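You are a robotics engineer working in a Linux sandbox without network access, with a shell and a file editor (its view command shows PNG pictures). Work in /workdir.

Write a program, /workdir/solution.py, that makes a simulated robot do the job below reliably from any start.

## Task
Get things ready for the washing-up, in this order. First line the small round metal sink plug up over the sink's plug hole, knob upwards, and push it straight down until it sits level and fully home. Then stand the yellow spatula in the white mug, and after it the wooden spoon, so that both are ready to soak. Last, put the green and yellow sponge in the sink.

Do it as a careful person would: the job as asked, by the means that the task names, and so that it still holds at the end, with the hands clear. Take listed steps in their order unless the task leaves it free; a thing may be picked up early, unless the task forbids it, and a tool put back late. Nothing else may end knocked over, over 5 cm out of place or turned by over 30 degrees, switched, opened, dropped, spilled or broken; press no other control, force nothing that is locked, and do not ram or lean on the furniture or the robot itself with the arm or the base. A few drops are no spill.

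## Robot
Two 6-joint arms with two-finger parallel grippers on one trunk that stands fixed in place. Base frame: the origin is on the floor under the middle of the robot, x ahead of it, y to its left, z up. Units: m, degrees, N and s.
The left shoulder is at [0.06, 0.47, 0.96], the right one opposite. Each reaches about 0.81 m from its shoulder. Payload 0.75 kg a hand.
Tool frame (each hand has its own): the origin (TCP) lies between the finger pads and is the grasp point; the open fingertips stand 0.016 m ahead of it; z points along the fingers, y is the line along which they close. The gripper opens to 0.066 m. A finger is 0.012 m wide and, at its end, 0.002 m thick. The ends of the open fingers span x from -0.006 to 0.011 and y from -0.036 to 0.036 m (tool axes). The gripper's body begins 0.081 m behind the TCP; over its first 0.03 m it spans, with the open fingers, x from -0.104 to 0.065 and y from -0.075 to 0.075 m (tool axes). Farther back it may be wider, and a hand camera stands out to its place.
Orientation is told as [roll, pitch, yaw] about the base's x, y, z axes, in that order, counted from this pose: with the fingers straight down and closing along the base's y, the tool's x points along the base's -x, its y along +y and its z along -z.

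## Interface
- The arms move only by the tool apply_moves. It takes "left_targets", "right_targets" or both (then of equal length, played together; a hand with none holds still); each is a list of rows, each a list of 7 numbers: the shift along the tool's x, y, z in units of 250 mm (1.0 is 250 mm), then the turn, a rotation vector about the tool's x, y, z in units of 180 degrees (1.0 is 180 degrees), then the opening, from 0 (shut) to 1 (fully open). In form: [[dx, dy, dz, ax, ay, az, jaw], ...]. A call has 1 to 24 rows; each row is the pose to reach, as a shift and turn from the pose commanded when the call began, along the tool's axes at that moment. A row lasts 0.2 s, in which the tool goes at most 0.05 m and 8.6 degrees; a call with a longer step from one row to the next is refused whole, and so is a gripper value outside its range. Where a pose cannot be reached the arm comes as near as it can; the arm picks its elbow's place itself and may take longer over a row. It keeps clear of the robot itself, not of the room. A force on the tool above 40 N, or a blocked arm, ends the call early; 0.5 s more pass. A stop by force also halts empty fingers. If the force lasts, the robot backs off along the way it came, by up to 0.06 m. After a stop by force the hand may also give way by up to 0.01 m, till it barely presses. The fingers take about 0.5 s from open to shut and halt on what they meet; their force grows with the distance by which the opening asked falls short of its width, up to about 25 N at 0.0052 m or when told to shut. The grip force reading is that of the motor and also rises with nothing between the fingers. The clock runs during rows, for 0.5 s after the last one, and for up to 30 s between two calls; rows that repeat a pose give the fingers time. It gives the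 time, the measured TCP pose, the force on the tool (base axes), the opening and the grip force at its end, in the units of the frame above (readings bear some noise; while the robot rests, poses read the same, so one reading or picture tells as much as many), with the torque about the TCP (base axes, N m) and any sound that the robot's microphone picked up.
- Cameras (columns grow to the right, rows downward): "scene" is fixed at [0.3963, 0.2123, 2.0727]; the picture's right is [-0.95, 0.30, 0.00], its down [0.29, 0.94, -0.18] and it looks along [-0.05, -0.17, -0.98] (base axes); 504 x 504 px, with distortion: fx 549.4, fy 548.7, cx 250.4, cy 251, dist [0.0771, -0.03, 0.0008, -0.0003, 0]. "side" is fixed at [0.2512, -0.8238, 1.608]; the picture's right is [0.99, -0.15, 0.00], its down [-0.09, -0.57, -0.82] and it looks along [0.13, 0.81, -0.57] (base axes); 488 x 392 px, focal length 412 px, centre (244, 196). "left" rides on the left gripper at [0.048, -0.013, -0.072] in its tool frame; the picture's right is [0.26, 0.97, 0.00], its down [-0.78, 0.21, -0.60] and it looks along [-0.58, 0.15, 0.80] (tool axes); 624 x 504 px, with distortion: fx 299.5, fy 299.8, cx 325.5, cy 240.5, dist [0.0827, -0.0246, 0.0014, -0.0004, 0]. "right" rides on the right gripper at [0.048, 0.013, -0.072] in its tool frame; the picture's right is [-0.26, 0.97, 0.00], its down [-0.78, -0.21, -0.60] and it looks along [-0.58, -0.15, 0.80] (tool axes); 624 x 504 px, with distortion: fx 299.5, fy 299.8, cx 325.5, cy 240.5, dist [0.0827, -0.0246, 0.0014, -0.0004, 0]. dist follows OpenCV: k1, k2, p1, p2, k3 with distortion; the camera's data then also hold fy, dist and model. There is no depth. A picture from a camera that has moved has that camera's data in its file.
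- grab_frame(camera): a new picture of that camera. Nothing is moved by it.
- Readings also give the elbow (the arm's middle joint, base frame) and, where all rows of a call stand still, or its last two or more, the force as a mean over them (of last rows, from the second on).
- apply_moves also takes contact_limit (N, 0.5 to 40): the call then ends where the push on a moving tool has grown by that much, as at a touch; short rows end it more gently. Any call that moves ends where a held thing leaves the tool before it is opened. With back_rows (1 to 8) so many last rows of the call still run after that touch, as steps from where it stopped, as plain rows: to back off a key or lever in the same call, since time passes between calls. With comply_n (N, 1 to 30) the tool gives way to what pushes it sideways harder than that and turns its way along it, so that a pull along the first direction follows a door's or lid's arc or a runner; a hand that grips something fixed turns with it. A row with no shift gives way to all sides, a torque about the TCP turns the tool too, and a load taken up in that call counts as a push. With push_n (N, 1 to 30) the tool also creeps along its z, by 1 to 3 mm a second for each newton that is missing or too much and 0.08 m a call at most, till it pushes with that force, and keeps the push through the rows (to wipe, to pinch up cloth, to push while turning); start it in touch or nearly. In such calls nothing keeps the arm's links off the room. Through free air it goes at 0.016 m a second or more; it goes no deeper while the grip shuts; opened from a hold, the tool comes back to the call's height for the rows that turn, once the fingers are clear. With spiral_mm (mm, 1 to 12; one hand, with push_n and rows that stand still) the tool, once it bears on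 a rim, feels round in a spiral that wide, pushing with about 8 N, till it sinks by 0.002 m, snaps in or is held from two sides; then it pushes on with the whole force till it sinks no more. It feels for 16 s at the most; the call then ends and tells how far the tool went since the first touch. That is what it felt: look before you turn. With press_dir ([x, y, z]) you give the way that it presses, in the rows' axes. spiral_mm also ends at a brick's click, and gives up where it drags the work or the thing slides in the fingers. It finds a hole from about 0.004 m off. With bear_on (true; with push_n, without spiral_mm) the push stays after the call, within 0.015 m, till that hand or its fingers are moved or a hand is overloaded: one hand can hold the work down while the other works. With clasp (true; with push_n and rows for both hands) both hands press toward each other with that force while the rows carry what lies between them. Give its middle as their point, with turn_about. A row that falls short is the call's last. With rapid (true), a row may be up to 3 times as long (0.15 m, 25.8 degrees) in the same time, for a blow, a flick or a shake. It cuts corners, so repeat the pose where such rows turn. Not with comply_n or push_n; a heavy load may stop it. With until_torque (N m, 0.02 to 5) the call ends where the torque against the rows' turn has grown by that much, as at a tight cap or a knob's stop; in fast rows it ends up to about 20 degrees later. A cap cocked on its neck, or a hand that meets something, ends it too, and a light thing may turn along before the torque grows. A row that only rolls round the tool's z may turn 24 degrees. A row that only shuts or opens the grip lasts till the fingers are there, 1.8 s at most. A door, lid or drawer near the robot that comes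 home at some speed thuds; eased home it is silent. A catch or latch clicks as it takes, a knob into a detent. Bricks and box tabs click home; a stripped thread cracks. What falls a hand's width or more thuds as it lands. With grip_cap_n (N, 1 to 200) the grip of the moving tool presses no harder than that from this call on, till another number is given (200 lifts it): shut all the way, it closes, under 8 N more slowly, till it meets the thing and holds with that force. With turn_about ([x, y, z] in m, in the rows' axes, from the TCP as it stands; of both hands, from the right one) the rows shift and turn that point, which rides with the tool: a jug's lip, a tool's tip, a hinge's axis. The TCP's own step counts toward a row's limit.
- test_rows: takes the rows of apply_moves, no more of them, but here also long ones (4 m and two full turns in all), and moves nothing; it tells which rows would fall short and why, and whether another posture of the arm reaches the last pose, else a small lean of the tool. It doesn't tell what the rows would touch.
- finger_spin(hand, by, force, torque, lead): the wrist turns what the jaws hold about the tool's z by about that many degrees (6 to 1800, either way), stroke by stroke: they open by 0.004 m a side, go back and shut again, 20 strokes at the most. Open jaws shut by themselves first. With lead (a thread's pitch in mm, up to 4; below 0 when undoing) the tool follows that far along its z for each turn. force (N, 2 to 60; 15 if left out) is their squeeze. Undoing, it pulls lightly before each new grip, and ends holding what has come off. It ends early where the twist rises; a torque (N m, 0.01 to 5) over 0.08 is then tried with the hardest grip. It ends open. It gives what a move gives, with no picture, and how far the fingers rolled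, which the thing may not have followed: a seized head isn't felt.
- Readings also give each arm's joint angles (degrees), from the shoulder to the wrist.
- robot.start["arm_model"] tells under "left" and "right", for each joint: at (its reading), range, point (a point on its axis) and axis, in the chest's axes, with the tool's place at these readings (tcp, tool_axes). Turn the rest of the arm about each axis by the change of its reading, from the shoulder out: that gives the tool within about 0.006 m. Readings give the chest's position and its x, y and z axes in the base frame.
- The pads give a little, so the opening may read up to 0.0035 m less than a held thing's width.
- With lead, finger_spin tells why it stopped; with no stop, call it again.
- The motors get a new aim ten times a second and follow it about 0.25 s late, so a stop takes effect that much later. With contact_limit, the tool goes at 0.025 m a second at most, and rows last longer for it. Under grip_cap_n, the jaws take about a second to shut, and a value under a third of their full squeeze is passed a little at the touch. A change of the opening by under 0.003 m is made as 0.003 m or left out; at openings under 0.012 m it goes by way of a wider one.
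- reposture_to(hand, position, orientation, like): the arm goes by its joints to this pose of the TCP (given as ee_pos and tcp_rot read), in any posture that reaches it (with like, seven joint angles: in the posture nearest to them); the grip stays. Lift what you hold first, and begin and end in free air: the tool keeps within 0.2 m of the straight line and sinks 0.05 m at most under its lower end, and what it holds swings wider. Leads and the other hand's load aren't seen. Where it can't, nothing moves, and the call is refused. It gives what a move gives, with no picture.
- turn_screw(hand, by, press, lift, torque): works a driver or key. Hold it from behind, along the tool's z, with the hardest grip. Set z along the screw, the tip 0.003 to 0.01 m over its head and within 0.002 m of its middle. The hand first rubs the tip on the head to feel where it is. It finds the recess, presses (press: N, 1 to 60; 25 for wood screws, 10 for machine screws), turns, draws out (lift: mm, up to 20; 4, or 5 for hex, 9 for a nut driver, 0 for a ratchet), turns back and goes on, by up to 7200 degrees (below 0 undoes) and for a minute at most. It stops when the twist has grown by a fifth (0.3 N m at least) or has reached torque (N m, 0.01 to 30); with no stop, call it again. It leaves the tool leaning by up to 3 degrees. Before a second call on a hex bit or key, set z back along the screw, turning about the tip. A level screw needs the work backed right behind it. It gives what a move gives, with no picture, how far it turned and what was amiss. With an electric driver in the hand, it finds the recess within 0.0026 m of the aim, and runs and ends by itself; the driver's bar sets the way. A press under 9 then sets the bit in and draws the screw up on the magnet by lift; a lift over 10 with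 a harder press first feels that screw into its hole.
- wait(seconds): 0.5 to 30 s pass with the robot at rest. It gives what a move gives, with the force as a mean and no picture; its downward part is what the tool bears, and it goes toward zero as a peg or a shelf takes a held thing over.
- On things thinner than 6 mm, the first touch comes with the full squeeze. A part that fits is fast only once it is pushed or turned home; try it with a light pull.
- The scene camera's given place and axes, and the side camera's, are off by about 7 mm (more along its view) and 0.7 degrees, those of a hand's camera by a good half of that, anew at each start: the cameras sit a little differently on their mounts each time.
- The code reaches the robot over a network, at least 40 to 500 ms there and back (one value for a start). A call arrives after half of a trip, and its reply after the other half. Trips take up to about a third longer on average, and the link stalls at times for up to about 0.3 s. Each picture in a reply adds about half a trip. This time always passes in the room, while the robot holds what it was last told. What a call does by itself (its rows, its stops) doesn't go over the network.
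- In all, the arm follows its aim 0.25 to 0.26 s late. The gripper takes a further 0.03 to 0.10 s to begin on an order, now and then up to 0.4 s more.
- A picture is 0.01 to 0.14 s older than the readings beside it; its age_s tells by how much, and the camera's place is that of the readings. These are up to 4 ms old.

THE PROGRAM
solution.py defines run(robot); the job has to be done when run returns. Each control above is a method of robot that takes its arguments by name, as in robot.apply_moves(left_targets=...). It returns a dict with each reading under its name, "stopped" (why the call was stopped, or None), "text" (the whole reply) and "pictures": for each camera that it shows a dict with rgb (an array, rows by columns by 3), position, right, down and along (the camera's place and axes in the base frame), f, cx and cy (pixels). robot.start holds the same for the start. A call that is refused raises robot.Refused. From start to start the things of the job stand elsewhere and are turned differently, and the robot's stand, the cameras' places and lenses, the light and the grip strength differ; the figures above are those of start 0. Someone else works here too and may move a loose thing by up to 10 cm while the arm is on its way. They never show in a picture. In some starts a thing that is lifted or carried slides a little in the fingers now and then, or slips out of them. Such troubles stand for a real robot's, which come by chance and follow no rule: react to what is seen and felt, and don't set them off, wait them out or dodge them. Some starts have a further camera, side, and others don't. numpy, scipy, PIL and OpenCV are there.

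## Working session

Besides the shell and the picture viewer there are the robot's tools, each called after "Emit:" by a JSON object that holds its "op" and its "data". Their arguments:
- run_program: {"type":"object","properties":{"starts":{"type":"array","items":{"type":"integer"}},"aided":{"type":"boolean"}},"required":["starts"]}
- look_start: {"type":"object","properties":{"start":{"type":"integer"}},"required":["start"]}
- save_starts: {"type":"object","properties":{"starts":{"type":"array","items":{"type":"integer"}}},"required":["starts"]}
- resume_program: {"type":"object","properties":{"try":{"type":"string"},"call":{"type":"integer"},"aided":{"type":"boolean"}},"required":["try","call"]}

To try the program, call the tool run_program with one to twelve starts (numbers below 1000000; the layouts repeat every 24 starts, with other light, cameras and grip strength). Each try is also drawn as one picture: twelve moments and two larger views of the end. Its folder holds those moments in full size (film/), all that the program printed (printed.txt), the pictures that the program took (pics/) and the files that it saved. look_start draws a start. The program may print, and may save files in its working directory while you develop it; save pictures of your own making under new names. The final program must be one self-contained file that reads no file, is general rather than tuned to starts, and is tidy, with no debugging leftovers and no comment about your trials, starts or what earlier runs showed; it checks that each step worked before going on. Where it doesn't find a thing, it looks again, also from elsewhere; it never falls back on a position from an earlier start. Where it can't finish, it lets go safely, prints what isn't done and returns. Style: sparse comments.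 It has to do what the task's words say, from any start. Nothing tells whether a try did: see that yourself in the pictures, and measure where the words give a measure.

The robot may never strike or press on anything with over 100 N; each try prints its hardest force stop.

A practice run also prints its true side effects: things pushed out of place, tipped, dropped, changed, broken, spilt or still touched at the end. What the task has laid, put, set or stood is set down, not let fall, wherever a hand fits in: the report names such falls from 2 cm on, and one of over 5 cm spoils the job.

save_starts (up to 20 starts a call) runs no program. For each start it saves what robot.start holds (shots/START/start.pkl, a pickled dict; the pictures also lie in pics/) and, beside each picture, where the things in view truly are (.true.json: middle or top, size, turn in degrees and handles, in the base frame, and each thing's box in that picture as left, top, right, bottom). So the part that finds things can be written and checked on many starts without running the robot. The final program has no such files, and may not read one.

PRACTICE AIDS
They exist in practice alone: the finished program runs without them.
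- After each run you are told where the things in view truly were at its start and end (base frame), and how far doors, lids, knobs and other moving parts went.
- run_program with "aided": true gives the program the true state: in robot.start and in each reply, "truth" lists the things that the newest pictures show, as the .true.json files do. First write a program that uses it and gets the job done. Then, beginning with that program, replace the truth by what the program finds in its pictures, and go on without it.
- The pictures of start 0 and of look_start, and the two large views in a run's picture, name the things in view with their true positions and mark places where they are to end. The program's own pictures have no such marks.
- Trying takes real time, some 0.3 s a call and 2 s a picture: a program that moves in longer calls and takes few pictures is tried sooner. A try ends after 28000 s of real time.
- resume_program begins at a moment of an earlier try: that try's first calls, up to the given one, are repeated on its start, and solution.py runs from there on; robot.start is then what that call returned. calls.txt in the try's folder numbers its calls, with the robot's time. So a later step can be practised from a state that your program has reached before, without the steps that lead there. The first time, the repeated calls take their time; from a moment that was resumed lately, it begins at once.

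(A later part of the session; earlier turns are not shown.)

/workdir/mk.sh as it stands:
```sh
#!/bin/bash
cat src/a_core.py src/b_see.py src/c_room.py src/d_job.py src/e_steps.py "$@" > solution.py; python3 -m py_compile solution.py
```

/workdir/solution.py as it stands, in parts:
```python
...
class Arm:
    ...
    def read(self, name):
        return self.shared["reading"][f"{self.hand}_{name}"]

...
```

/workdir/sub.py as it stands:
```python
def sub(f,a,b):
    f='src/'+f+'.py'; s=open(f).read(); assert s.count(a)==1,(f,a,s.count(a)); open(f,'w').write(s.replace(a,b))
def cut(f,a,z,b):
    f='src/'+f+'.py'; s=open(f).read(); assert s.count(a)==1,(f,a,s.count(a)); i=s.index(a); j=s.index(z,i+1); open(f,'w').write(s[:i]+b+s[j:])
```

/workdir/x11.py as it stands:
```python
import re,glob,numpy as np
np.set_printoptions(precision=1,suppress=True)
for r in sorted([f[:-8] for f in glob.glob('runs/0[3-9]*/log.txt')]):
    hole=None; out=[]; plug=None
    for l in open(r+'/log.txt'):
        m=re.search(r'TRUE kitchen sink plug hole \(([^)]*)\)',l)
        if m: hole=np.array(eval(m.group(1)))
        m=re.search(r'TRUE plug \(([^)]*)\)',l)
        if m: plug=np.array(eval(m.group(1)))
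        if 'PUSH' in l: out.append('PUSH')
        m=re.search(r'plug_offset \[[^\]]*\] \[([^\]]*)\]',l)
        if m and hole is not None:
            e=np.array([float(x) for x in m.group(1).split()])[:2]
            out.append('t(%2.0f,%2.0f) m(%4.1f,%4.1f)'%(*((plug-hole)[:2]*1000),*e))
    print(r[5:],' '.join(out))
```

Emit:
{"op": "run_program", "data": {"starts": [109,112,113,115], "aided": true}}

```text
start 109: the program ran to its end; ended at 87 s after 57 calls; force stops 0; side effects: none; picture: runs/044_start109/film.png
truly, at the start (base frame, m): plug middle [0.365, -0.081, 0.923], turned 166.0 degrees; kitchen sink plug hole top [0.673, -0.21, 0.74], turned -90.0 degrees; spatula middle [0.427, 0.357, 0.913], turned -173.0 degrees; mug middle [0.55, 0.208, 0.957], turned 90.0 degrees; wooden spoon middle [0.44, 0.146, 0.918], turned 79.0 degrees; sponge middle [0.386, -0.278, 0.927]; sink bowl inside top [0.643, -0.21, 0.74], turned -90.0 degrees
truly, at the end (base frame, m): plug middle [0.673, -0.211, 0.753], turned 136.0 degrees; kitchen sink plug hole top [0.673, -0.21, 0.74], turned -90.0 degrees; spatula middle [0.427, 0.357, 0.913], turned -173.0 degrees; mug middle [0.55, 0.208, 0.957], turned 90.0 degrees; wooden spoon middle [0.44, 0.146, 0.918], turned 79.0 degrees; sponge middle [0.386, -0.278, 0.927]; sink bowl inside top [0.643, -0.21, 0.74], turned -90.0 degrees; milk pan middle [0.464, -0.832, 1.007], turned 160.0 degrees
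truly, parts that move: kettle switch turns from 0 (shut) to 14 (open) degrees: 0 at the start, 0 to 0 on the way, 0 at the end; top kitchen unit drawer slides from 0 (shut) to 475 (open) mm: 0 at the start, 0 to 0 on the way, 0 at the end; tap spout turns from 0 (shut) to 60 (open) degrees: 0 at the start, 0 to 0 on the way, 0 at the end; second kitchen unit drawer slides from 0 (shut) to 475 (open) mm: 0 at the start, 0 to 0 on the way, 0 at the end; kitchen unit sink cupboard door turns from 0 (shut) to 94 (open) degrees: 0 at the start, 0 to 0 on the way, 0 at the end
ROOM [ 0.6676 -0.2113  0.74  ] 1

start 112: the program ran to its end; ended at 110 s after 74 calls; force stops 0; side effects: none; picture: runs/044_start112/film.png
truly, at the start (base frame, m): plug middle [0.321, -0.029, 0.923], turned 117.0 degrees; kitchen sink plug hole top [0.623, -0.11, 0.74], turned -90.0 degrees; spatula middle [0.421, 0.286, 0.913], turned 87.0 degrees; mug middle [0.52, 0.254, 0.957], turned 82.0 degrees; wooden spoon middle [0.301, 0.234, 0.918], turned -89.0 degrees; sponge middle [0.326, -0.227, 0.926]; sink bowl inside top [0.593, -0.11, 0.74], turned -90.0 degrees; milk pan middle [0.414, -0.732, 1.007], turned 160.0 degrees; kettle switch middle [0.573, 0.313, 0.948], turned to 0.0 degrees (shut 0.0, open 14.0); kettle lid middle [0.671, 0.365, 1.125], turned to -0.0 degrees (shut 0.0, open 82.0); kettle middle [0.67, 0.337, 1.024], turned -90.0 degrees
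truly, at the end (base frame, m): plug middle [0.625, -0.11, 0.753], turned 92.0 degrees; kitchen sink plug hole top [0.623, -0.11, 0.74], turned -90.0 degrees; spatula middle [0.421, 0.286, 0.913], turned 87.0 degrees; mug middle [0.52, 0.254, 0.957], turned 82.0 degrees; wooden spoon middle [0.345, 0.283, 0.918], turned -88.0 degrees; sponge middle [0.326, -0.227, 0.926]; sink bowl inside top [0.593, -0.11, 0.74], turned -90.0 degrees; milk pan middle [0.414, -0.732, 1.007], turned 160.0 degrees; kettle switch middle [0.573, 0.313, 0.948], turned to 0.0 degrees (shut 0.0, open 14.0)
truly, parts that move: kettle switch turns from 0 (shut) to 14 (open) degrees: 0 at the start, 0 to 0 on the way, 0 at the end; kettle lid turns from 0 (shut) to 82 (open) degrees: -0 at the start, -0 to -0 on the way, -0 at the end; tap spout turns from 0 (shut) to 60 (open) degrees: 0 at the start, 0 to 0 on the way, 0 at the end; top kitchen unit drawer slides from 0 (shut) to 475 (open) mm: 0 at the start, 0 to 0 on the way, 0 at the end; tap lever turns from 0 (shut) to 40 (open) degrees: 0 at the start, 0 to 0 on the way, 0 at the end; second kitchen unit drawer slides from 0 (shut) to 475 (open) mm: 0 at the start, 0 to 0 on the way, 0 at the end; kitchen unit sink cupboard door turns from 0 (shut) to 94 (open) degrees: 0 at the start, 0 to 0 on the way, 0 at the end
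ROOM [ 0.6403 -0.0942  0.74  ] 2

start 113: the program ran to its end; ended at 90 s after 57 calls; force stops 0; side effects: none; picture: runs/044_start113/film.png
truly, at the start (base frame, m): plug middle [0.266, -0.176, 0.923], turned 42.0 degrees; kitchen sink plug hole top [0.573, -0.26, 0.74], turned -90.0 degrees; spatula middle [0.372, 0.242, 0.913], turned 89.0 degrees; mug middle [0.407, 0.042, 0.957], turned 3.0 degrees; wooden spoon middle [0.28, 0.1, 0.918], turned -90.0 degrees; sponge middle [0.265, -0.34, 0.926]; sink bowl inside top [0.543, -0.26, 0.74], turned -90.0 degrees; kettle lid middle [0.621, 0.215, 1.125], turned to -0.0 degrees (shut 0.0, open 82.0); tap spout middle [0.7, -0.26, 1.182], turned to 0.0 degrees (shut 0.0, open 60.0); kettle switch middle [0.523, 0.163, 0.948], turned to 0.0 degrees (shut 0.0, open 14.0)
truly, at the end (base frame, m): plug middle [0.573, -0.26, 0.753], turned 11.0 degrees; kitchen sink plug hole top [0.573, -0.26, 0.74], turned -90.0 degrees; spatula middle [0.372, 0.242, 0.913], turned 89.0 degrees; mug middle [0.407, 0.042, 0.957], turned 3.0 degrees; wooden spoon middle [0.28, 0.1, 0.918], turned -90.0 degrees; sponge middle [0.265, -0.34, 0.926]; sink bowl inside top [0.543, -0.26, 0.74], turned -90.0 degrees; milk pan middle [0.364, -0.882, 1.007], turned 160.0 degrees
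truly, parts that move: kettle lid turns from 0 (shut) to 82 (open) degrees: -0 at the start, -0 to -0 on the way, -0 at the end; tap spout turns from 0 (shut) to 60 (open) degrees: 0 at the start, 0 to 0 on the way, 0 at the end; kettle switch turns from 0 (shut) to 14 (open) degrees: 0 at the start, 0 to 0 on the way, 0 at the end; top kitchen unit drawer slides from 0 (shut) to 475 (open) mm: 0 at the start, 0 to 0 on the way, 0 at the end; tap lever turns from 0 (shut) to 40 (open) degrees: 0 at the start, 0 to 0 on the way, 0 at the end; second kitchen unit drawer slides from 0 (shut) to 475 (open) mm: 0 at the start, 0 to 0 on the way, 0 at the end; kitchen unit sink cupboard door turns from 0 (shut) to 94 (open) degrees: 0 at the start, 0 to 0 on the way, 0 at the end
ROOM [ 0.5674 -0.245   0.74  ] 1

start 115: the program ran to its end; ended at 112 s after 66 calls; force stops 0; side effects: none; picture: runs/044_start115/film.png
truly, at the start (base frame, m): plug middle [0.391, -0.117, 0.925], turned -180.0 degrees; kitchen sink plug hole top [0.673, -0.161, 0.74], turned -90.0 degrees; spatula middle [0.45, 0.317, 0.913], turned -90.0 degrees; mug middle [0.546, 0.303, 0.957], turned -173.0 degrees; wooden spoon middle [0.383, 0.145, 0.918], turned -93.0 degrees; sponge middle [0.379, -0.307, 0.93]; sink bowl inside top [0.643, -0.161, 0.74], turned -90.0 degrees
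truly, at the end (base frame, m): plug middle [0.674, -0.159, 0.753], turned 167.0 degrees; kitchen sink plug hole top [0.673, -0.161, 0.74], turned -90.0 degrees; spatula middle [0.45, 0.317, 0.913], turned -90.0 degrees; mug middle [0.546, 0.303, 0.957], turned -173.0 degrees; wooden spoon middle [0.383, 0.145, 0.918], turned -93.0 degrees; sponge middle [0.379, -0.307, 0.93]; sink bowl inside top [0.643, -0.161, 0.74], turned -90.0 degrees; milk pan middle [0.464, -0.782, 1.007], turned 160.0 degrees
truly, parts that move: kettle switch turns from 0 (shut) to 14 (open) degrees: 0 at the start, 0 to 0 on the way, 0 at the end; top kitchen unit drawer slides from 0 (shut) to 475 (open) mm: 0 at the start, 0 to 0 on the way, 0 at the end; tap spout turns from 0 (shut) to 60 (open) degrees: 0 at the start, 0 to 0 on the way, 0 at the end; tap lever turns from 0 (shut) to 40 (open) degrees: 0 at the start, 0 to 0 on the way, 0 at the end; second kitchen unit drawer slides from 0 (shut) to 475 (open) mm: 0 at the start, 0 to 0 on the way, 0 at the end; kitchen unit sink cupboard door turns from 0 (shut) to 94 (open) degrees: 0 at the start, 0 to 0 on the way, 0 at the end
ROOM [ 0.6909 -0.1609  0.74  ] 1
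```

```bash
cd /workdir && for s in 109 112 113 115; do echo == $s; grep -E "SCENE HOLE|ROOM|search plug hole|view .* right" runs/044_start$s/log.txt | head -12 | cut -c1-170; done; python3 x11.py | grep ^044; grep -n "except" src/*_*.py
```

```text
== 109
   search plug hole 0.81 [ 0.674 -0.212  0.74 ] 0
SCENE HOLE 0.8120095133781433 [ 0.6737 -0.2119  0.74  ]
   search plug hole 0.82 [ 0.674 -0.212  0.74 ] 0
SCENE HOLE 0.8219876289367676 [ 0.6736 -0.2119  0.74  ]
   search plug hole 0.65 [ 0.668 -0.212  0.74 ] 0
ROOM [ 0.6676 -0.2113  0.74  ]
  view 2 right t 31.0  fixed True tcp [0.2705 0.03   0.999 ] innov [-5.3  3.9  1.3] [ 0.2 -0.9  0.8]
  view 3 right t 37.9  fixed True tcp [ 0.4355 -0.1386  1.0238] innov [-0.3  0.4 -1.5] [0.1 0.3 0.3]
  view 4 right t 42.7  fixed True tcp [ 0.3017 -0.1006  1.0238] innov [-0.3  0.3  0.4] [-0.  0.  0.]
  view 6 right t 47.8  fixed True tcp [ 0.3213 -0.138   1.0646] innov [ 0.2 -0.1 -0.1] [-0. -0.  0.]
  view 7 right t 51.2  fixed False tcp [ 0.3426 -0.1068  0.9943] innov [-0.1 -0.3 -1.2] [-0.1 -0.   0. ]
  view 8 right t 66.9  fixed False tcp [ 0.6081 -0.1504  0.8229] innov [-0.1 -0.2 -0.5] [-0.  0. -0.]
== 112
   search plug hole 0.72 [ 0.642 -0.092  0.74 ] 0
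SCENE HOLE 0.7159626483917236 [ 0.6431 -0.0913  0.74  ]
   search plug hole 0.72 [ 0.642 -0.092  0.74 ] 0
SCENE HOLE 0.7155483961105347 [ 0.6439 -0.0928  0.74  ]
   search plug hole 0.30 [ 0.576 -0.378  0.74 ] 0
   search plug hole 0.71 [ 0.64  -0.094  0.74 ] 0
ROOM [ 0.6403 -0.0942  0.74  ]
  view 2 right t 34.1  fixed True tcp [0.4239 0.0434 0.9966] innov [-0.2  1.3 -3.2] [-0.2  0.3  0.2]
  view 3 right t 39.8  fixed True tcp [0.198  0.0969 1.0224] innov [-0.5 -1.5 -0.2] [ 0.3 -0.1  0.6]
  view 6 right t 52.5  fixed True tcp [0.3319 0.036  1.0831] innov [0.5 0.3 0.5] [ 0.1 -0.   0.2]
  view 7 right t 56.1  fixed True tcp [0.3125 0.144  1.0491] innov [-0.2  1.  -0.1] [ 0.1 -0.1  0.1]
  view 8 right t 60.5  fixed True tcp [ 0.2858 -0.1117  1.1197] innov [-0.1 -1.2 -0.4] [-0.   0.1 -0. ]
== 113
   search plug hole 0.82 [ 0.568 -0.244  0.74 ] 0
SCENE HOLE 0.8239555358886719 [ 0.5672 -0.2431  0.74  ]
   search plug hole 0.83 [ 0.568 -0.244  0.74 ] 0
SCENE HOLE 0.8256945610046387 [ 0.5672 -0.2432  0.74  ]
   search plug hole 0.76 [ 0.568 -0.246  0.74 ] 0
ROOM [ 0.5674 -0.245   0.74  ]
  view 2 right t 31.7  fixed True tcp [ 0.18   -0.0232  0.999 ] innov [-3.3  0.   0.6] [ 0.8 -0.4  0.8]
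  view 3 right t 38.8  fixed True tcp [ 0.3586 -0.1689  1.0236] innov [-1.4  2.  -2.5] [-0.4  0.7  0.4]
  view 4 right t 47.0  fixed True tcp [0.1661 0.0775 1.0008] innov [-0.2  0.6  1.5] [ 0.1  0.  -0. ]
  view 6 right t 53.5  fixed True tcp [ 0.2497 -0.1919  1.0787] innov [ 0.2 -0.8 -0.4] [ 0.2 -0.1 -0. ]
  view 7 right t 57.1  fixed False tcp [ 0.2555 -0.1768  1.0014] innov [-0.1 -0.1 -0.4] [-0.  0.  0.]
  view 8 right t 71.0  fixed False tcp [ 0.509  -0.1842  0.8191] innov [-0.3 -0.4 -0.9] [-0.   0.1 -0. ]
== 115
   search plug hole 0.72 [ 0.69 -0.16  0.74] 0
SCENE HOLE 0.7219164967536926 [ 0.6907 -0.1609  0.74  ]
   search plug hole 0.72 [ 0.69 -0.16  0.74] 0
SCENE HOLE 0.7247827053070068 [ 0.6908 -0.1607  0.74  ]
   search plug hole 0.63 [ 0.69  -0.162  0.74 ] 0
ROOM [ 0.6909 -0.1609  0.74  ]
  view 2 right t 37.5  fixed True tcp [0.3034 0.0723 0.995 ] innov [ 2.4 -1.   0.1] [-0.1 -0.3 -0.1]
  view 3 right t 44.3  fixed True tcp [ 0.4613 -0.0863  1.0268] innov [-0.3  0.6  1.2] [0.2 0.  0. ]
  view 4 right t 49.7  fixed True tcp [ 0.3256 -0.0543  1.0255] innov [-0.2  0.1 -0.9] [0.1 0.  0.1]
  view 6 right t 55.7  fixed True tcp [ 0.3457 -0.1781  1.054 ] innov [-0.6 -1.   0.9] [-0. -0. -0.]
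  view 7 right t 59.7  fixed False tcp [ 0.3799 -0.1464  0.9912] innov [0.4 0.4 0.1] [ 0. -0. -0.]
  view 8 right t 73.9  fixed False tcp [ 0.6258 -0.1036  0.8206] innov [ 0.3 -0.3 -0.6] [ 0.1 -0.  -0.1]
044_start109 t( 0, 0) m(-1.3, 0.7) PUSH t( 0,-1) m( 1.8, 0.6)
044_start112 t( 1, 1) m( 0.9, 1.6) t( 2, 0) m( 0.3,-0.4) PUSH t( 2, 0) m( 1.2, 0.9)
044_start113 t(-1, 0) m( 0.5, 0.8) PUSH t( 0, 0) m(-0.4,-1.0)
044_start115 t(-2, 2) m(-4.9, 1.4) t( 1, 3) m( 0.7, 2.8) t(-1, 1) m(-1.0, 0.3) PUSH t( 1, 2) m( 0.6, 1.0)
src/e_steps.py:452:            except (Trouble, self.robot.Refused) as trouble:
src/e_steps.py:465:    except (Trouble, robot.Refused) as trouble:
```

```bash
cd /workdir && cat > e3.py <<'EOF'
from sub import *
sub('e_steps','''    except (Trouble, robot.Refused) as trouble:
        print("Stopped:", trouble)''','''    except Exception as trouble:
        print("Stopped:", trouble)''')
sub('e_steps','''            except (Trouble, self.robot.Refused) as trouble:''','''            except Exception as trouble:''')
EOF
python3 e3.py && ./mk.sh && rm -rf src_bak7 && cp -r src src_bak7 && wc solution.py && awk 'length>120' solution.py; grep -n -i -E "open\(|pickle|truth|import |print\(|start [0-9]|trial|debug|todo" solution.py; echo; grep -n "#" solution.py
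python3 - <<'EOF'
import ast,re
s=open('/workdir/solution.py').read(); t=ast.parse(s)
names=set()
for n in ast.walk(t):
    if isinstance(n,(ast.FunctionDef,ast.ClassDef)): names.add(n.name)
for n in t.body:
    if isinstance(n,ast.Assign):
        for x in ast.walk(n.targets[0]):
            if isinstance(x,ast.Name): names.add(x.id)
print('used once only:',[n for n in names if len(re.findall(r'\b'+n+r'\b',s))<2])
EOF
```

```text
 1694 10367 78690 solution.py
6:from itertools import product
8:import cv2
9:import numpy as np
10:from scipy.linalg import block_diag
11:from scipy.optimize import least_squares
12:from scipy.spatial.transform import Rotation
1679:                print("The", arm.hand, "arm stays where it is:", trouble)
1692:        print("Stopped:", trouble)
1694:    print("Not done: " + ", ".join(name for name, _ in steps) if steps else "All done.")

26:# ---------------------------------------------------------------- geometry
87:# ---------------------------------------------------------------- cameras
245:# Outline of an open finger in the tool's axes: back edge, end, front edge.
304:# ---------------------------------------------------------------- arms
377:    # The error of the read pose: offsets of the joints and of the scene's frame, and a smooth rest.
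576:# ---------------------------------------------------------------- finding things
726:    # Rings: radius, height, and the weights of an edge along the ring and of roughness on it.
911:# ---------------------------------------------------------------- keeping clear of the room
913:# Balls (x, y, z, radius) that cover the shut finger on the tool's +y side, and the rest of the hand.
919:# The tap and the kettle as upright posts (x, y from the plug hole, radius, foot, top).
976:# ---------------------------------------------------------------- looking and moving about
978:# Ways to leave a pose or to come to it: so far up, and so far back toward the shoulder.
981:# Where a hand's camera is pointed to search the worktop and the sink (x and y from the plug hole).
1229:# ---------------------------------------------------------------- the job
1236:# Where along it a utensil is best held, and its tip's offset and its lean in the mug, away from the hand.
1238:# The least and the greatest opening with each thing between the fingers.
1296:    # ---- picking up
1374:    # ---- the plug
1464:    # ---- the utensils
1606:    # ---- the sponge
1663:    # ---- giving up
used once only: ['run']
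```

Emit:
{"op": "run_program", "data": {"starts": [2400,2401,2402,2403,2404,2405,2406,2407,2408,2409,2410,2411]}}

```text
start 2400: the program ran to its end; ended at 336 s after 203 calls; force stops 1, the hardest at 40 N; side effects: none; picture: runs/045_start2400/film.png
truly, at the start (base frame, m): plug middle [0.339, -0.052, 0.925], turned 3.0 degrees; kitchen sink plug hole top [0.623, -0.21, 0.74], turned -90.0 degrees; spatula middle [0.4, 0.268, 0.913], turned -90.0 degrees; mug middle [0.5, 0.264, 0.957], turned 60.0 degrees; wooden spoon middle [0.33, 0.15, 0.918], turned -90.0 degrees; sponge middle [0.318, -0.344, 0.927]; sink bowl inside top [0.593, -0.21, 0.74], turned -90.0 degrees; kettle lid middle [0.671, 0.265, 1.125], turned to -0.0 degrees (shut 0.0, open 82.0); kettle switch middle [0.573, 0.213, 0.948], turned to 0.0 degrees (shut 0.0, open 14.0); milk pan middle [0.414, -0.832, 1.007], turned 160.0 degrees
truly, at the end (base frame, m): plug middle [0.624, -0.209, 0.753], turned -29.0 degrees; kitchen sink plug hole top [0.623, -0.21, 0.74], turned -90.0 degrees; spatula middle [0.517, 0.179, 1.012], turned -7.0 degrees; mug middle [0.491, 0.197, 0.957], turned 57.0 degrees; wooden spoon middle [0.438, 0.193, 1.062], turned -16.0 degrees; sponge middle [0.505, -0.145, 0.756]; sink bowl inside top [0.593, -0.21, 0.74], turned -90.0 degrees; milk pan middle [0.414, -0.832, 1.007], turned 160.0 degrees
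truly, parts that move: kettle lid turns from 0 (shut) to 82 (open) degrees: -0 at the start, -0 to -0 on the way, -0 at the end; kettle switch turns from 0 (shut) to 14 (open) degrees: 0 at the start, 0 to 0 on the way, 0 at the end; top kitchen unit drawer slides from 0 (shut) to 475 (open) mm: 0 at the start, 0 to 0 on the way, 0 at the end; tap spout turns from 0 (shut) to 60 (open) degrees: 0 at the start, 0 to 0 on the way, 0 at the end; tap lever turns from 0 (shut) to 40 (open) degrees: 0 at the start, 0 to 0 on the way, 0 at the end; second kitchen unit drawer slides from 0 (shut) to 475 (open) mm: 0 at the start, 0 to 0 on the way, 0 at the end; kitchen unit sink cupboard door turns from 0 (shut) to 94 (open) degrees: 0 at the start, 0 to 0 on the way, 0 at the end
All done.

start 2401: the program ran to its end; ended at 304 s after 177 calls; force stops 0; side effects: none; picture: runs/045_start2401/film.png
truly, at the start (base frame, m): plug middle [0.366, -0.044, 0.923], turned -104.0 degrees; kitchen sink plug hole top [0.673, -0.16, 0.74], turned -90.0 degrees; spatula middle [0.486, 0.394, 0.913], turned -180.0 degrees; mug middle [0.52, 0.189, 0.957], turned 123.0 degrees; wooden spoon middle [0.361, 0.181, 0.918], turned 90.0 degrees; sponge middle [0.366, -0.314, 0.926]; sink bowl inside top [0.643, -0.16, 0.74], turned -90.0 degrees
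truly, at the end (base frame, m): plug middle [0.672, -0.16, 0.753], turned -129.0 degrees; kitchen sink plug hole top [0.673, -0.16, 0.74], turned -90.0 degrees; spatula middle [0.564, 0.165, 1.011], turned -15.0 degrees; mug middle [0.52, 0.189, 0.957], turned 123.0 degrees; wooden spoon middle [0.487, 0.18, 1.063], turned -9.0 degrees; sponge middle [0.592, -0.071, 0.756]; sink bowl inside top [0.643, -0.16, 0.74], turned -90.0 degrees; milk pan middle [0.464, -0.782, 1.007], turned 160.0 degrees
truly, parts that move: kettle switch turns from 0 (shut) to 14 (open) degrees: 0 at the start, 0 to 0 on the way, 0 at the end; top kitchen unit drawer slides from 0 (shut) to 475 (open) mm: 0 at the start, 0 to 0 on the way, 0 at the end; tap spout turns from 0 (shut) to 60 (open) degrees: 0 at the start, 0 to 0 on the way, 0 at the end; tap lever turns from 0 (shut) to 40 (open) degrees: 0 at the start, 0 to 0 on the way, 0 at the end; second kitchen unit drawer slides from 0 (shut) to 475 (open) mm: 0 at the start, 0 to 0 on the way, 0 at the end; kitchen unit sink cupboard door turns from 0 (shut) to 94 (open) degrees: 0 at the start, 0 to 0 on the way, 0 at the end; kettle lid turns from 0 (shut) to 82 (open) degrees: -0 at the start, -0 to -0 on the way, -0 at the end
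All done.

start 2402: the program ran to its end; ended at 287 s after 173 calls; force stops 0; side effects: none; picture: runs/045_start2402/film.png
truly, at the start (base frame, m): plug middle [0.323, -0.105, 0.923], turned 161.0 degrees; kitchen sink plug hole top [0.623, -0.21, 0.74], turned -90.0 degrees; spatula middle [0.418, 0.352, 0.913], turned -173.0 degrees; mug middle [0.496, 0.236, 0.957], turned -102.0 degrees; wooden spoon middle [0.33, 0.15, 0.918], turned -90.0 degrees; sponge middle [0.324, -0.269, 0.926]; sink bowl inside top [0.593, -0.21, 0.74], turned -90.0 degrees; kettle lid middle [0.671, 0.265, 1.125], turned to -0.0 degrees (shut 0.0, open 82.0); kettle switch middle [0.573, 0.213, 0.948], turned to 0.0 degrees (shut 0.0, open 14.0)
truly, at the end (base frame, m): plug middle [0.623, -0.21, 0.753], turned 131.0 degrees; kitchen sink plug hole top [0.623, -0.21, 0.74], turned -90.0 degrees; spatula middle [0.534, 0.248, 1.01], turned -11.0 degrees; mug middle [0.496, 0.236, 0.957], turned -102.0 degrees; wooden spoon middle [0.462, 0.256, 1.065], turned 3.0 degrees; sponge middle [0.506, -0.145, 0.756]; sink bowl inside top [0.593, -0.21, 0.74], turned -90.0 degrees; milk pan middle [0.414, -0.832, 1.007], turned 160.0 degrees
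truly, parts that move: kettle lid turns from 0 (shut) to 82 (open) degrees: -0 at the start, -0 to -0 on the way, -0 at the end; kettle switch turns from 0 (shut) to 14 (open) degrees: 0 at the start, 0 to 0 on the way, 0 at the end; top kitchen unit drawer slides from 0 (shut) to 475 (open) mm: 0 at the start, 0 to 0 on the way, 0 at the end; tap spout turns from 0 (shut) to 60 (open) degrees: 0 at the start, 0 to 0 on the way, 0 at the end; tap lever turns from 0 (shut) to 40 (open) degrees: 0 at the start, 0 to 0 on the way, 0 at the end; second kitchen unit drawer slides from 0 (shut) to 475 (open) mm: 0 at the start, 0 to 0 on the way, 0 at the end; kitchen unit sink cupboard door turns from 0 (shut) to 94 (open) degrees: 0 at the start, 0 to 0 on the way, 0 at the end
All done.

start 2403: the program ran to its end; ended at 362 s after 198 calls; force stops 0; side effects: none; picture: runs/045_start2403/film.png
truly, at the start (base frame, m): plug middle [0.261, -0.051, 0.923], turned -79.0 degrees; kitchen sink plug hole top [0.573, -0.211, 0.74], turned -90.0 degrees; spatula middle [0.351, 0.293, 0.913], turned 95.0 degrees; mug middle [0.45, 0.208, 0.957], turned 90.0 degrees; wooden spoon middle [0.261, 0.155, 0.918], turned 91.0 degrees; sponge middle [0.263, -0.38, 0.926]; sink bowl inside top [0.543, -0.211, 0.74], turned -90.0 degrees; kettle lid middle [0.621, 0.264, 1.125], turned to -0.0 degrees (shut 0.0, open 82.0); kettle switch middle [0.523, 0.212, 0.948], turned to 0.0 degrees (shut 0.0, open 14.0); kettle middle [0.62, 0.236, 1.024], turned -90.0 degrees; tap spout middle [0.7, -0.211, 1.182], turned to 0.0 degrees (shut 0.0, open 60.0)
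truly, at the end (base frame, m): plug middle [0.571, -0.212, 0.753], turned -116.0 degrees; kitchen sink plug hole top [0.573, -0.211, 0.74], turned -90.0 degrees; spatula middle [0.483, 0.179, 1.012], turned -19.0 degrees; mug middle [0.45, 0.208, 0.957], turned 90.0 degrees; wooden spoon middle [0.405, 0.198, 1.062], turned -13.0 degrees; sponge middle [0.47, -0.143, 0.756]; sink bowl inside top [0.543, -0.211, 0.74], turned -90.0 degrees; milk pan middle [0.364, -0.832, 1.007], turned 160.0 degrees
truly, parts that move: kettle lid turns from 0 (shut) to 82 (open) degrees: -0 at the start, -0 to -0 on the way, -0 at the end; kettle switch turns from 0 (shut) to 14 (open) degrees: 0 at the start, 0 to 0 on the way, 0 at the end; tap spout turns from 0 (shut) to 60 (open) degrees: 0 at the start, 0 to 0 on the way, 0 at the end; top kitchen unit drawer slides from 0 (shut) to 475 (open) mm: 0 at the start, 0 to 0 on the way, 0 at the end; tap lever turns from 0 (shut) to 40 (open) degrees: 0 at the start, 0 to 0 on the way, 0 at the end; second kitchen unit drawer slides from 0 (shut) to 475 (open) mm: 0 at the start, 0 to 0 on the way, 0 at the end; kitchen unit sink cupboard door turns from 0 (shut) to 94 (open) degrees: 0 at the start, 0 to 0 on the way, 0 at the end
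All done.

start 2404: the program ran to its end; ended at 346 s after 216 calls; force stops 0; side effects: none; picture: runs/045_start2404/film.png
truly, at the start (base frame, m): plug middle [0.312, -0.074, 0.923], turned -29.0 degrees; kitchen sink plug hole top [0.623, -0.211, 0.74], turned -90.0 degrees; spatula middle [0.433, 0.269, 0.913], turned -64.0 degrees; mug middle [0.461, 0.054, 0.957], turned -145.0 degrees; wooden spoon middle [0.33, 0.15, 0.918], turned -90.0 degrees; sponge middle [0.336, -0.297, 0.927]; sink bowl inside top [0.593, -0.211, 0.74], turned -90.0 degrees; kettle lid middle [0.671, 0.264, 1.125], turned to -0.0 degrees (shut 0.0, open 82.0); kettle switch middle [0.573, 0.212, 0.948], turned to 0.0 degrees (shut 0.0, open 14.0)
truly, at the end (base frame, m): plug middle [0.626, -0.21, 0.753], turned -60.0 degrees; kitchen sink plug hole top [0.623, -0.211, 0.74], turned -90.0 degrees; spatula middle [0.508, 0.05, 1.012], turned -25.0 degrees; mug middle [0.461, 0.054, 0.957], turned -145.0 degrees; wooden spoon middle [0.434, 0.08, 1.063], turned -22.0 degrees; sponge middle [0.519, -0.147, 0.756]; sink bowl inside top [0.593, -0.211, 0.74], turned -90.0 degrees; milk pan middle [0.414, -0.832, 1.007], turned 160.0 degrees
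truly, parts that move: kettle lid turns from 0 (shut) to 82 (open) degrees: -0 at the start, -0 to -0 on the way, -0 at the end; kettle switch turns from 0 (shut) to 14 (open) degrees: 0 at the start, 0 to 0 on the way, 0 at the end; top kitchen unit drawer slides from 0 (shut) to 475 (open) mm: 0 at the start, 0 to 0 on the way, 0 at the end; tap spout turns from 0 (shut) to 60 (open) degrees: 0 at the start, 0 to 0 on the way, 0 at the end; tap lever turns from 0 (shut) to 40 (open) degrees: 0 at the start, 0 to 0 on the way, 0 at the end; second kitchen unit drawer slides from 0 (shut) to 475 (open) mm: 0 at the start, 0 to 0 on the way, 0 at the end; kitchen unit sink cupboard door turns from 0 (shut) to 94 (open) degrees: 0 at the start, 0 to 0 on the way, 0 at the end
All done.

start 2405: the program ran to its end; ended at 357 s after 201 calls; force stops 0; side effects: none; picture: runs/045_start2405/film.png
truly, at the start (base frame, m): plug middle [0.379, -0.117, 0.923], turned 116.0 degrees; kitchen sink plug hole top [0.673, -0.261, 0.74], turned -90.0 degrees; spatula middle [0.45, 0.217, 0.913], turned -90.0 degrees; mug middle [0.559, 0.163, 0.957], turned -105.0 degrees; wooden spoon middle [0.356, 0.115, 0.918], turned -89.0 degrees; sponge middle [0.365, -0.292, 0.926]; sink bowl inside top [0.643, -0.261, 0.74], turned -90.0 degrees
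truly, at the end (base frame, m): plug middle [0.673, -0.261, 0.753], turned 92.0 degrees; kitchen sink plug hole top [0.673, -0.261, 0.74], turned -90.0 degrees; spatula middle [0.597, 0.173, 1.01], turned -13.0 degrees; mug middle [0.559, 0.163, 0.957], turned -105.0 degrees; wooden spoon middle [0.523, 0.185, 1.064], turned -3.0 degrees; sponge middle [0.568, -0.191, 0.756]; sink bowl inside top [0.643, -0.261, 0.74], turned -90.0 degrees
truly, parts that move: kettle switch turns from 0 (shut) to 14 (open) degrees: 0 at the start, 0 to 0 on the way, 0 at the end; top kitchen unit drawer slides from 0 (shut) to 475 (open) mm: 0 at the start, 0 to 0 on the way, 0 at the end; kettle lid turns from 0 (shut) to 82 (open) degrees: -0 at the start, -0 to -0 on the way, -0 at the end; tap spout turns from 0 (shut) to 60 (open) degrees: 0 at the start, 0 to 0 on the way, 0 at the end; tap lever turns from 0 (shut) to 40 (open) degrees: 0 at the start, 0 to 0 on the way, 0 at the end; second kitchen unit drawer slides from 0 (shut) to 475 (open) mm: 0 at the start, 0 to 0 on the way, 0 at the end; kitchen unit sink cupboard door turns from 0 (shut) to 94 (open) degrees: 0 at the start, 0 to 0 on the way, 0 at the end
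All done.

start 2406: the program ran to its end; ended at 358 s after 214 calls; force stops 0; side effects: none; picture: runs/045_start2406/film.png
truly, at the start (base frame, m): plug middle [0.321, -0.132, 0.923], turned -112.0 degrees; kitchen sink plug hole top [0.623, -0.26, 0.74], turned -90.0 degrees; spatula middle [0.382, 0.299, 0.913], turned -9.0 degrees; mug middle [0.477, 0.099, 0.957], turned 87.0 degrees; wooden spoon middle [0.366, 0.083, 0.918], turned -81.0 degrees; sponge middle [0.323, -0.26, 0.926]; sink bowl inside top [0.593, -0.26, 0.74], turned -90.0 degrees
truly, at the end (base frame, m): plug middle [0.621, -0.259, 0.753], turned -143.0 degrees; kitchen sink plug hole top [0.623, -0.26, 0.74], turned -90.0 degrees; spatula middle [0.508, 0.066, 1.012], turned -27.0 degrees; mug middle [0.477, 0.099, 0.957], turned 87.0 degrees; wooden spoon middle [0.434, 0.1, 1.062], turned -26.0 degrees; sponge middle [0.521, -0.193, 0.756]; sink bowl inside top [0.593, -0.26, 0.74], turned -90.0 degrees
truly, parts that move: kettle switch turns from 0 (shut) to 14 (open) degrees: 0 at the start, 0 to 0 on the way, 0 at the end; top kitchen unit drawer slides from 0 (shut) to 475 (open) mm: 0 at the start, 0 to 0 on the way, 0 at the end; kettle lid turns from 0 (shut) to 82 (open) degrees: -0 at the start, -0 to -0 on the way, -0 at the end; tap spout turns from 0 (shut) to 60 (open) degrees: 0 at the start, 0 to 0 on the way, 0 at the end; tap lever turns from 0 (shut) to 40 (open) degrees: 0 at the start, 0 to 0 on the way, 0 at the end; second kitchen unit drawer slides from 0 (shut) to 475 (open) mm: 0 at the start, 0 to 0 on the way, 0 at the end; kitchen unit sink cupboard door turns from 0 (shut) to 94 (open) degrees: 0 at the start,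 0 to 0 on the way, 0 at the end
All done.

start 2407: the program ran to its end; ended at 260 s after 169 calls; force stops 0; side effects: none; picture: runs/045_start2407/film.png
truly, at the start (base frame, m): plug middle [0.284, -0.058, 0.923], turned -133.0 degrees; kitchen sink plug hole top [0.573, -0.211, 0.74], turned -90.0 degrees; spatula middle [0.352, 0.222, 0.913], turned -82.0 degrees; mug middle [0.46, 0.241, 0.957], turned -81.0 degrees; wooden spoon middle [0.259, 0.208, 0.918], turned -89.0 degrees; sponge middle [0.271, -0.322, 0.926]; sink bowl inside top [0.543, -0.211, 0.74], turned -90.0 degrees; kettle switch middle [0.523, 0.212, 0.948], turned to 0.0 degrees (shut 0.0, open 14.0); kettle lid middle [0.621, 0.264, 1.125], turned to -0.0 degrees (shut 0.0, open 82.0); kettle middle [0.62, 0.236, 1.024], turned -90.0 degrees
truly, at the end (base frame, m): plug middle [0.572, -0.211, 0.753], turned -169.0 degrees; kitchen sink plug hole top [0.573, -0.211, 0.74], turned -90.0 degrees; spatula middle [0.491, 0.252, 1.013], turned -12.0 degrees; mug middle [0.46, 0.241, 0.957], turned -81.0 degrees; wooden spoon middle [0.41, 0.266, 1.061], turned -11.0 degrees; sponge middle [0.454, -0.172, 0.756]; sink bowl inside top [0.543, -0.211, 0.74], turned -90.0 degrees; milk pan middle [0.364, -0.832, 1.007], turned 160.0 degrees; kettle switch middle [0.523, 0.212, 0.948], turned to 0.0 degrees (shut 0.0, open 14.0); kettle lid middle [0.621, 0.264, 1.125], turned to -0.0 degrees (shut 0.0, open 82.0)
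truly, parts that move: kettle switch turns from 0 (shut) to 14 (open) degrees: 0 at the start, 0 to 0 on the way, 0 at the end; kettle lid turns from 0 (shut) to 82 (open) degrees: -0 at the start, -0 to -0 on the way, -0 at the end; top kitchen unit drawer slides from 0 (shut) to 475 (open) mm: 0 at the start, 0 to 0 on the way, 0 at the end; tap spout turns from 0 (shut) to 60 (open) degrees: 0 at the start, 0 to 0 on the way, 0 at the end; tap lever turns from 0 (shut) to 40 (open) degrees: 0 at the start, 0 to 0 on the way, 0 at the end; second kitchen unit drawer slides from 0 (shut) to 475 (open) mm: 0 at the start, 0 to 0 on the way, 0 at the end; kitchen unit sink cupboard door turns from 0 (shut) to 94 (open) degrees: 0 at the start, 0 to 0 on the way, 0 at the end
All done.

start 2408: the program ran to its end; ended at 299 s after 186 calls; force stops 0; side effects: none; picture: runs/045_start2408/film.png
truly, at the start (base frame, m): plug middle [0.321, -0.181, 0.923], turned -91.0 degrees; kitchen sink plug hole top [0.623, -0.261, 0.74], turned -90.0 degrees; spatula middle [0.4, 0.217, 0.913], turned -90.0 degrees; mug middle [0.485, 0.136, 0.957], turned -102.0 degrees; wooden spoon middle [0.33, 0.1, 0.918], turned -90.0 degrees; sponge middle [0.317, -0.344, 0.926]; sink bowl inside top [0.593, -0.261, 0.74], turned -90.0 degrees
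truly, at the end (base frame, m): plug middle [0.623, -0.26, 0.753], turned -120.0 degrees; kitchen sink plug hole top [0.623, -0.261, 0.74], turned -90.0 degrees; spatula middle [0.524, 0.147, 1.012], turned -12.0 degrees; mug middle [0.485, 0.136, 0.957], turned -102.0 degrees; wooden spoon middle [0.445, 0.167, 1.062], turned -20.0 degrees; sponge middle [0.52, -0.195, 0.756]; sink bowl inside top [0.593, -0.261, 0.74], turned -90.0 degrees; milk pan middle [0.414, -0.882, 1.007], turned 160.0 degrees
truly, parts that move: kettle switch turns from 0 (shut) to 14 (open) degrees: 0 at the start, 0 to 0 on the way, 0 at the end; top kitchen unit drawer slides from 0 (shut) to 475 (open) mm: 0 at the start, 0 to 0 on the way, 0 at the end; kettle lid turns from 0 (shut) to 82 (open) degrees: -0 at the start, -0 to -0 on the way, -0 at the end; tap spout turns from 0 (shut) to 60 (open) degrees: 0 at the start, 0 to 0 on the way, 0 at the end; tap lever turns from 0 (shut) to 40 (open) degrees: 0 at the start, 0 to 0 on the way, 0 at the end; second kitchen unit drawer slides from 0 (shut) to 475 (open) mm: 0 at the start, 0 to 0 on the way, 0 at the end; kitchen unit sink cupboard door turns from 0 (shut) to 94 (open) degrees: 0 at the start, 0 to 0 on the way, 0 at the end; third kitchen unit drawer slides from 0 (shut) to 475 (open) mm: 0 at the start, 0 to 0 on the way, 0 at the end
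All done.

start 2409: the program ran to its end; ended at 294 s after 183 calls; force stops 0; side effects: none; picture: runs/045_start2409/film.png
truly, at the start (base frame, m): plug middle [0.383, -0.074, 0.923], turned 55.0 degrees; kitchen sink plug hole top [0.673, -0.211, 0.74], turned -90.0 degrees; spatula middle [0.457, 0.241, 0.913], turned 94.0 degrees; mug middle [0.557, 0.066, 0.957], turned -106.0 degrees; wooden spoon middle [0.365, 0.151, 0.918], turned 93.0 degrees; sponge middle [0.368, -0.332, 0.926]; sink bowl inside top [0.643, -0.211, 0.74], turned -90.0 degrees
truly, at the end (base frame, m): plug middle [0.673, -0.211, 0.753], turned 27.0 degrees; kitchen sink plug hole top [0.673, -0.211, 0.74], turned -90.0 degrees; spatula middle [0.596, 0.074, 1.011], turned -16.0 degrees; mug middle [0.557, 0.066, 0.957], turned -106.0 degrees; wooden spoon middle [0.519, 0.093, 1.063], turned -13.0 degrees; sponge middle [0.555, -0.169, 0.756]; sink bowl inside top [0.643, -0.211, 0.74], turned -90.0 degrees; milk pan middle [0.464, -0.832, 1.007], turned 160.0 degrees
truly, parts that move: kettle switch turns from 0 (shut) to 14 (open) degrees: 0 at the start, 0 to 0 on the way, 0 at the end; top kitchen unit drawer slides from 0 (shut) to 475 (open) mm: 0 at the start, 0 to 0 on the way, 0 at the end; tap spout turns from 0 (shut) to 60 (open) degrees: 0 at the start, 0 to 0 on the way, 0 at the end; tap lever turns from 0 (shut) to 40 (open) degrees: 0 at the start, 0 to 0 on the way, 0 at the end; kettle lid turns from 0 (shut) to 82 (open) degrees: -0 at the start, -0 to -0 on the way, -0 at the end; second kitchen unit drawer slides from 0 (shut) to 475 (open) mm: 0 at the start, 0 to 0 on the way, 0 at the end; kitchen unit sink cupboard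 door turns from 0 (shut) to 94 (open) degrees: 0 at the start, 0 to 0 on the way, 0 at the end
All done.

start 2410: the program ran to its end; ended at 401 s after 224 calls; force stops 0; side effects: none; picture: runs/045_start2410/film.png
truly, at the start (base frame, m): plug middle [0.375, -0.14, 0.923], turned -100.0 degrees; kitchen sink plug hole top [0.673, -0.21, 0.74], turned -90.0 degrees; spatula middle [0.464, 0.34, 0.913], turned -13.0 degrees; mug middle [0.558, 0.2, 0.957], turned -98.0 degrees; wooden spoon middle [0.358, 0.122, 0.918], turned -91.0 degrees; sponge middle [0.371, -0.271, 0.927]; sink bowl inside top [0.643, -0.21, 0.74], turned -90.0 degrees
truly, at the end (base frame, m): plug middle [0.675, -0.21, 0.753], turned -122.0 degrees; kitchen sink plug hole top [0.673, -0.21, 0.74], turned -90.0 degrees; spatula middle [0.593, 0.23, 1.009], turned 20.0 degrees; mug middle [0.558, 0.201, 0.957], turned -97.0 degrees; wooden spoon middle [0.523, 0.218, 1.065], turned -13.0 degrees; sponge middle [0.571, -0.145, 0.756]; sink bowl inside top [0.643, -0.21, 0.74], turned -90.0 degrees; milk pan middle [0.464, -0.832, 1.007], turned 160.0 degrees
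truly, parts that move: kettle switch turns from 0 (shut) to 14 (open) degrees: 0 at the start, 0 to 0 on the way, 0 at the end; top kitchen unit drawer slides from 0 (shut) to 475 (open) mm: 0 at the start, 0 to 0 on the way, 0 at the end; tap spout turns from 0 (shut) to 60 (open) degrees: 0 at the start, 0 to 0 on the way, 0 at the end; tap lever turns from 0 (shut) to 40 (open) degrees: 0 at the start, 0 to 0 on the way, 0 at the end; kettle lid turns from 0 (shut) to 82 (open) degrees: -0 at the start, -0 to -0 on the way, -0 at the end; second kitchen unit drawer slides from 0 (shut) to 475 (open) mm: 0 at the start, 0 to 0 on the way, 0 at the end; kitchen unit sink cupboard door turns from 0 (shut) to 94 (open) degrees: 0 at the start, 0 to 0 on the way, 0 at the end; wall cupboard light button slides from 0 (shut) to 2 (open) mm: -0 at the start, -0 to -0 on the way, -0 at the end
All done.

start 2411: the program ran to its end; ended at 283 s after 187 calls; force stops 0; side effects: none; picture: runs/045_start2411/film.png
truly, at the start (base frame, m): plug middle [0.323, -0.125, 0.923], turned 68.0 degrees; kitchen sink plug hole top [0.623, -0.261, 0.74], turned -90.0 degrees; spatula middle [0.4, 0.217, 0.913], turned -90.0 degrees; mug middle [0.503, 0.061, 0.957], turned -92.0 degrees; wooden spoon middle [0.33, 0.1, 0.918], turned -90.0 degrees; sponge middle [0.325, -0.276, 0.926]; sink bowl inside top [0.593, -0.261, 0.74], turned -90.0 degrees
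truly, at the end (base frame, m): plug middle [0.624, -0.26, 0.753], turned 37.0 degrees; kitchen sink plug hole top [0.623, -0.261, 0.74], turned -90.0 degrees; spatula middle [0.535, 0.065, 1.01], turned -25.0 degrees; mug middle [0.503, 0.061, 0.957], turned -92.0 degrees; wooden spoon middle [0.468, 0.089, 1.065], turned -12.0 degrees; sponge middle [0.524, -0.193, 0.756]; sink bowl inside top [0.593, -0.261, 0.74], turned -90.0 degrees
truly, parts that move: kettle switch turns from 0 (shut) to 14 (open) degrees: 0 at the start, 0 to 0 on the way, 0 at the end; top kitchen unit drawer slides from 0 (shut) to 475 (open) mm: 0 at the start, 0 to 0 on the way, 0 at the end; kettle lid turns from 0 (shut) to 82 (open) degrees: -0 at the start, -0 to -0 on the way, -0 at the end; tap spout turns from 0 (shut) to 60 (open) degrees: 0 at the start, 0 to 0 on the way, 0 at the end; tap lever turns from 0 (shut) to 40 (open) degrees: 0 at the start, 0 to 0 on the way, 0 at the end; second kitchen unit drawer slides from 0 (shut) to 475 (open) mm: 0 at the start, 0 to 0 on the way, 0 at the end; kitchen unit sink cupboard door turns from 0 (shut) to 94 (open) degrees: 0 at the start, 0 to 0 on the way, 0 at the end; third kitchen unit drawer slides from 0 (shut) to 475 (open) mm: 0 at the start, 0 to 0 on the way, 0 at the end
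All done.
```

```bash
cd /workdir && ls runs/045_start2400 runs/045_start2400/film; head -5 runs/045_start2400/calls.txt | cut -c1-250; for d in runs/045_*; do echo == $d; grep -n -i -E "stop|thud|heard|left the tool" $d/calls.txt $d/printed.txt | cut -c1-260; done
```

```text
runs/045_start2400:
calls.txt
film
film.png
pics
printed.txt
solution.py

runs/045_start2400/film:
00_0s.png
01_31s.png
02_51s.png
03_76s.png
04_103s.png
05_124s.png
06_148s.png
07_180s.png
08_218s.png
09_245s.png
10_295s.png
11_336s.png
1 1.1 s wait
2 1.3 s grab_frame
3 3.1 s apply_moves
4 4.3 s wait
5 4.5 s grab_frame
== runs/045_start2400
== runs/045_start2401
== runs/045_start2402
== runs/045_start2403
== runs/045_start2404
== runs/045_start2405
== runs/045_start2406
== runs/045_start2407
== runs/045_start2408
== runs/045_start2409
== runs/045_start2410
== runs/045_start2411
```

View /workdir/runs/045_start2400/film.png

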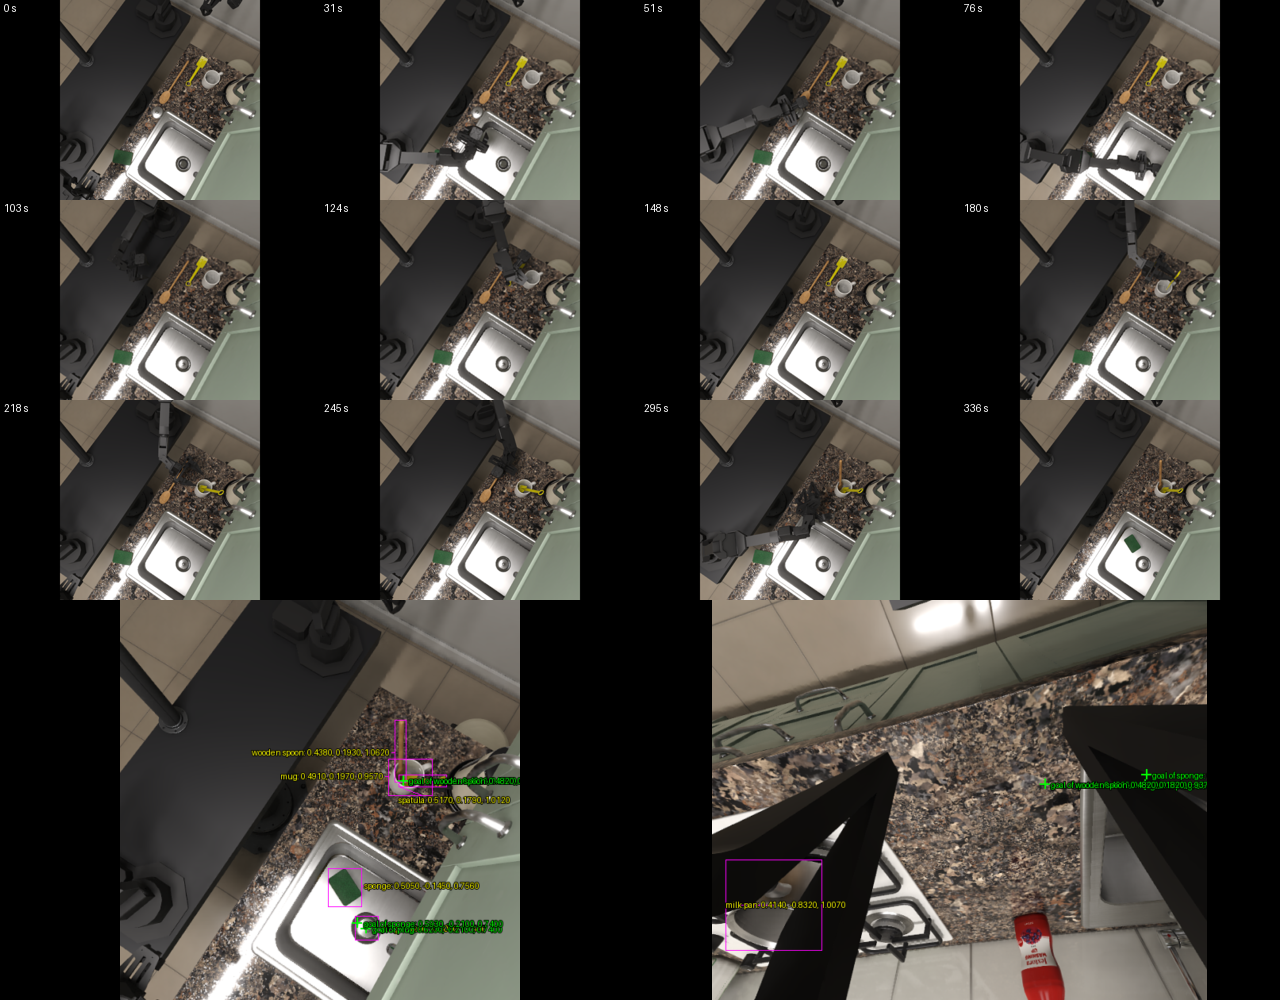

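```bash
cd /workdir && awk '$2>100 && $2<165' runs/045_start2400/calls.txt | tr '\n' ';'; echo; ls runs/045_start2400/pics | grep png | tr '\n' ' '
```

```text
63 102.5 s apply_moves;64 103.7 s wait;65 103.9 s grab_frame;66 108.2 s apply_moves;67 111.7 s apply_moves;68 112.9 s wait;69 113.1 s grab_frame;70 114.0 s grab_frame;71 114.7 s grab_frame;72 116.3 s apply_moves;73 120.1 s apply_moves;74 123.8 s apply_moves;75 124.9 s wait;76 125.1 s grab_frame;77 127.5 s apply_moves;78 128.9 s apply_moves;79 130.0 s wait;80 130.2 s grab_frame;81 131.7 s apply_moves;82 132.9 s apply_moves;83 134.2 s apply_moves;84 135.5 s apply_moves;85 136.7 s apply_moves;86 138.0 s apply_moves;87 139.8 s apply_moves;88 140.9 s apply_moves;89 142.8 s apply_moves;90 143.0 s grab_frame;91 147.6 s apply_moves;92 147.8 s grab_frame;93 148.5 s grab_frame;94 151.8 s apply_moves;95 156.0 s apply_moves;96 157.2 s wait;97 157.3 s grab_frame;98 159.9 s apply_moves;99 161.0 s wait;100 161.2 s grab_frame;101 162.9 s apply_moves;102 164.2 s apply_moves;
000_left.png 000_right.png 000_scene.png 000_side.png 002_left.png 005_left.png 008_right.png 011_right.png 013_scene.png 017_right.png 021_right.png 025_right.png 029_right.png 030_scene.png 034_right.png 038_right.png 050_right.png 055_right.png 061_right.png 070_right.png 075_left.png 079_left.png 084_left.png 085_scene.png 086_scene.png 092_left.png 096_left.png 108_scene.png 110_scene.png 111_scene.png 116_left.png 119_left.png 126_scene.png 131_left.png 135_right.png 139_right.png 143_right.png 147_right.png 152_right.png 154_left.png 155_scene.png 157_scene.png 160_scene.png 161_scene.png 165_left.png 168_left.png 175_scene.png 178_left.png 183_right.png 187_right.png 192_right.png 196_right.png 201_right.png 203_left.png 204_scene.png 207_scene.png 211_right.png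 214_right.png 217_right.png 231_scene.png 
```

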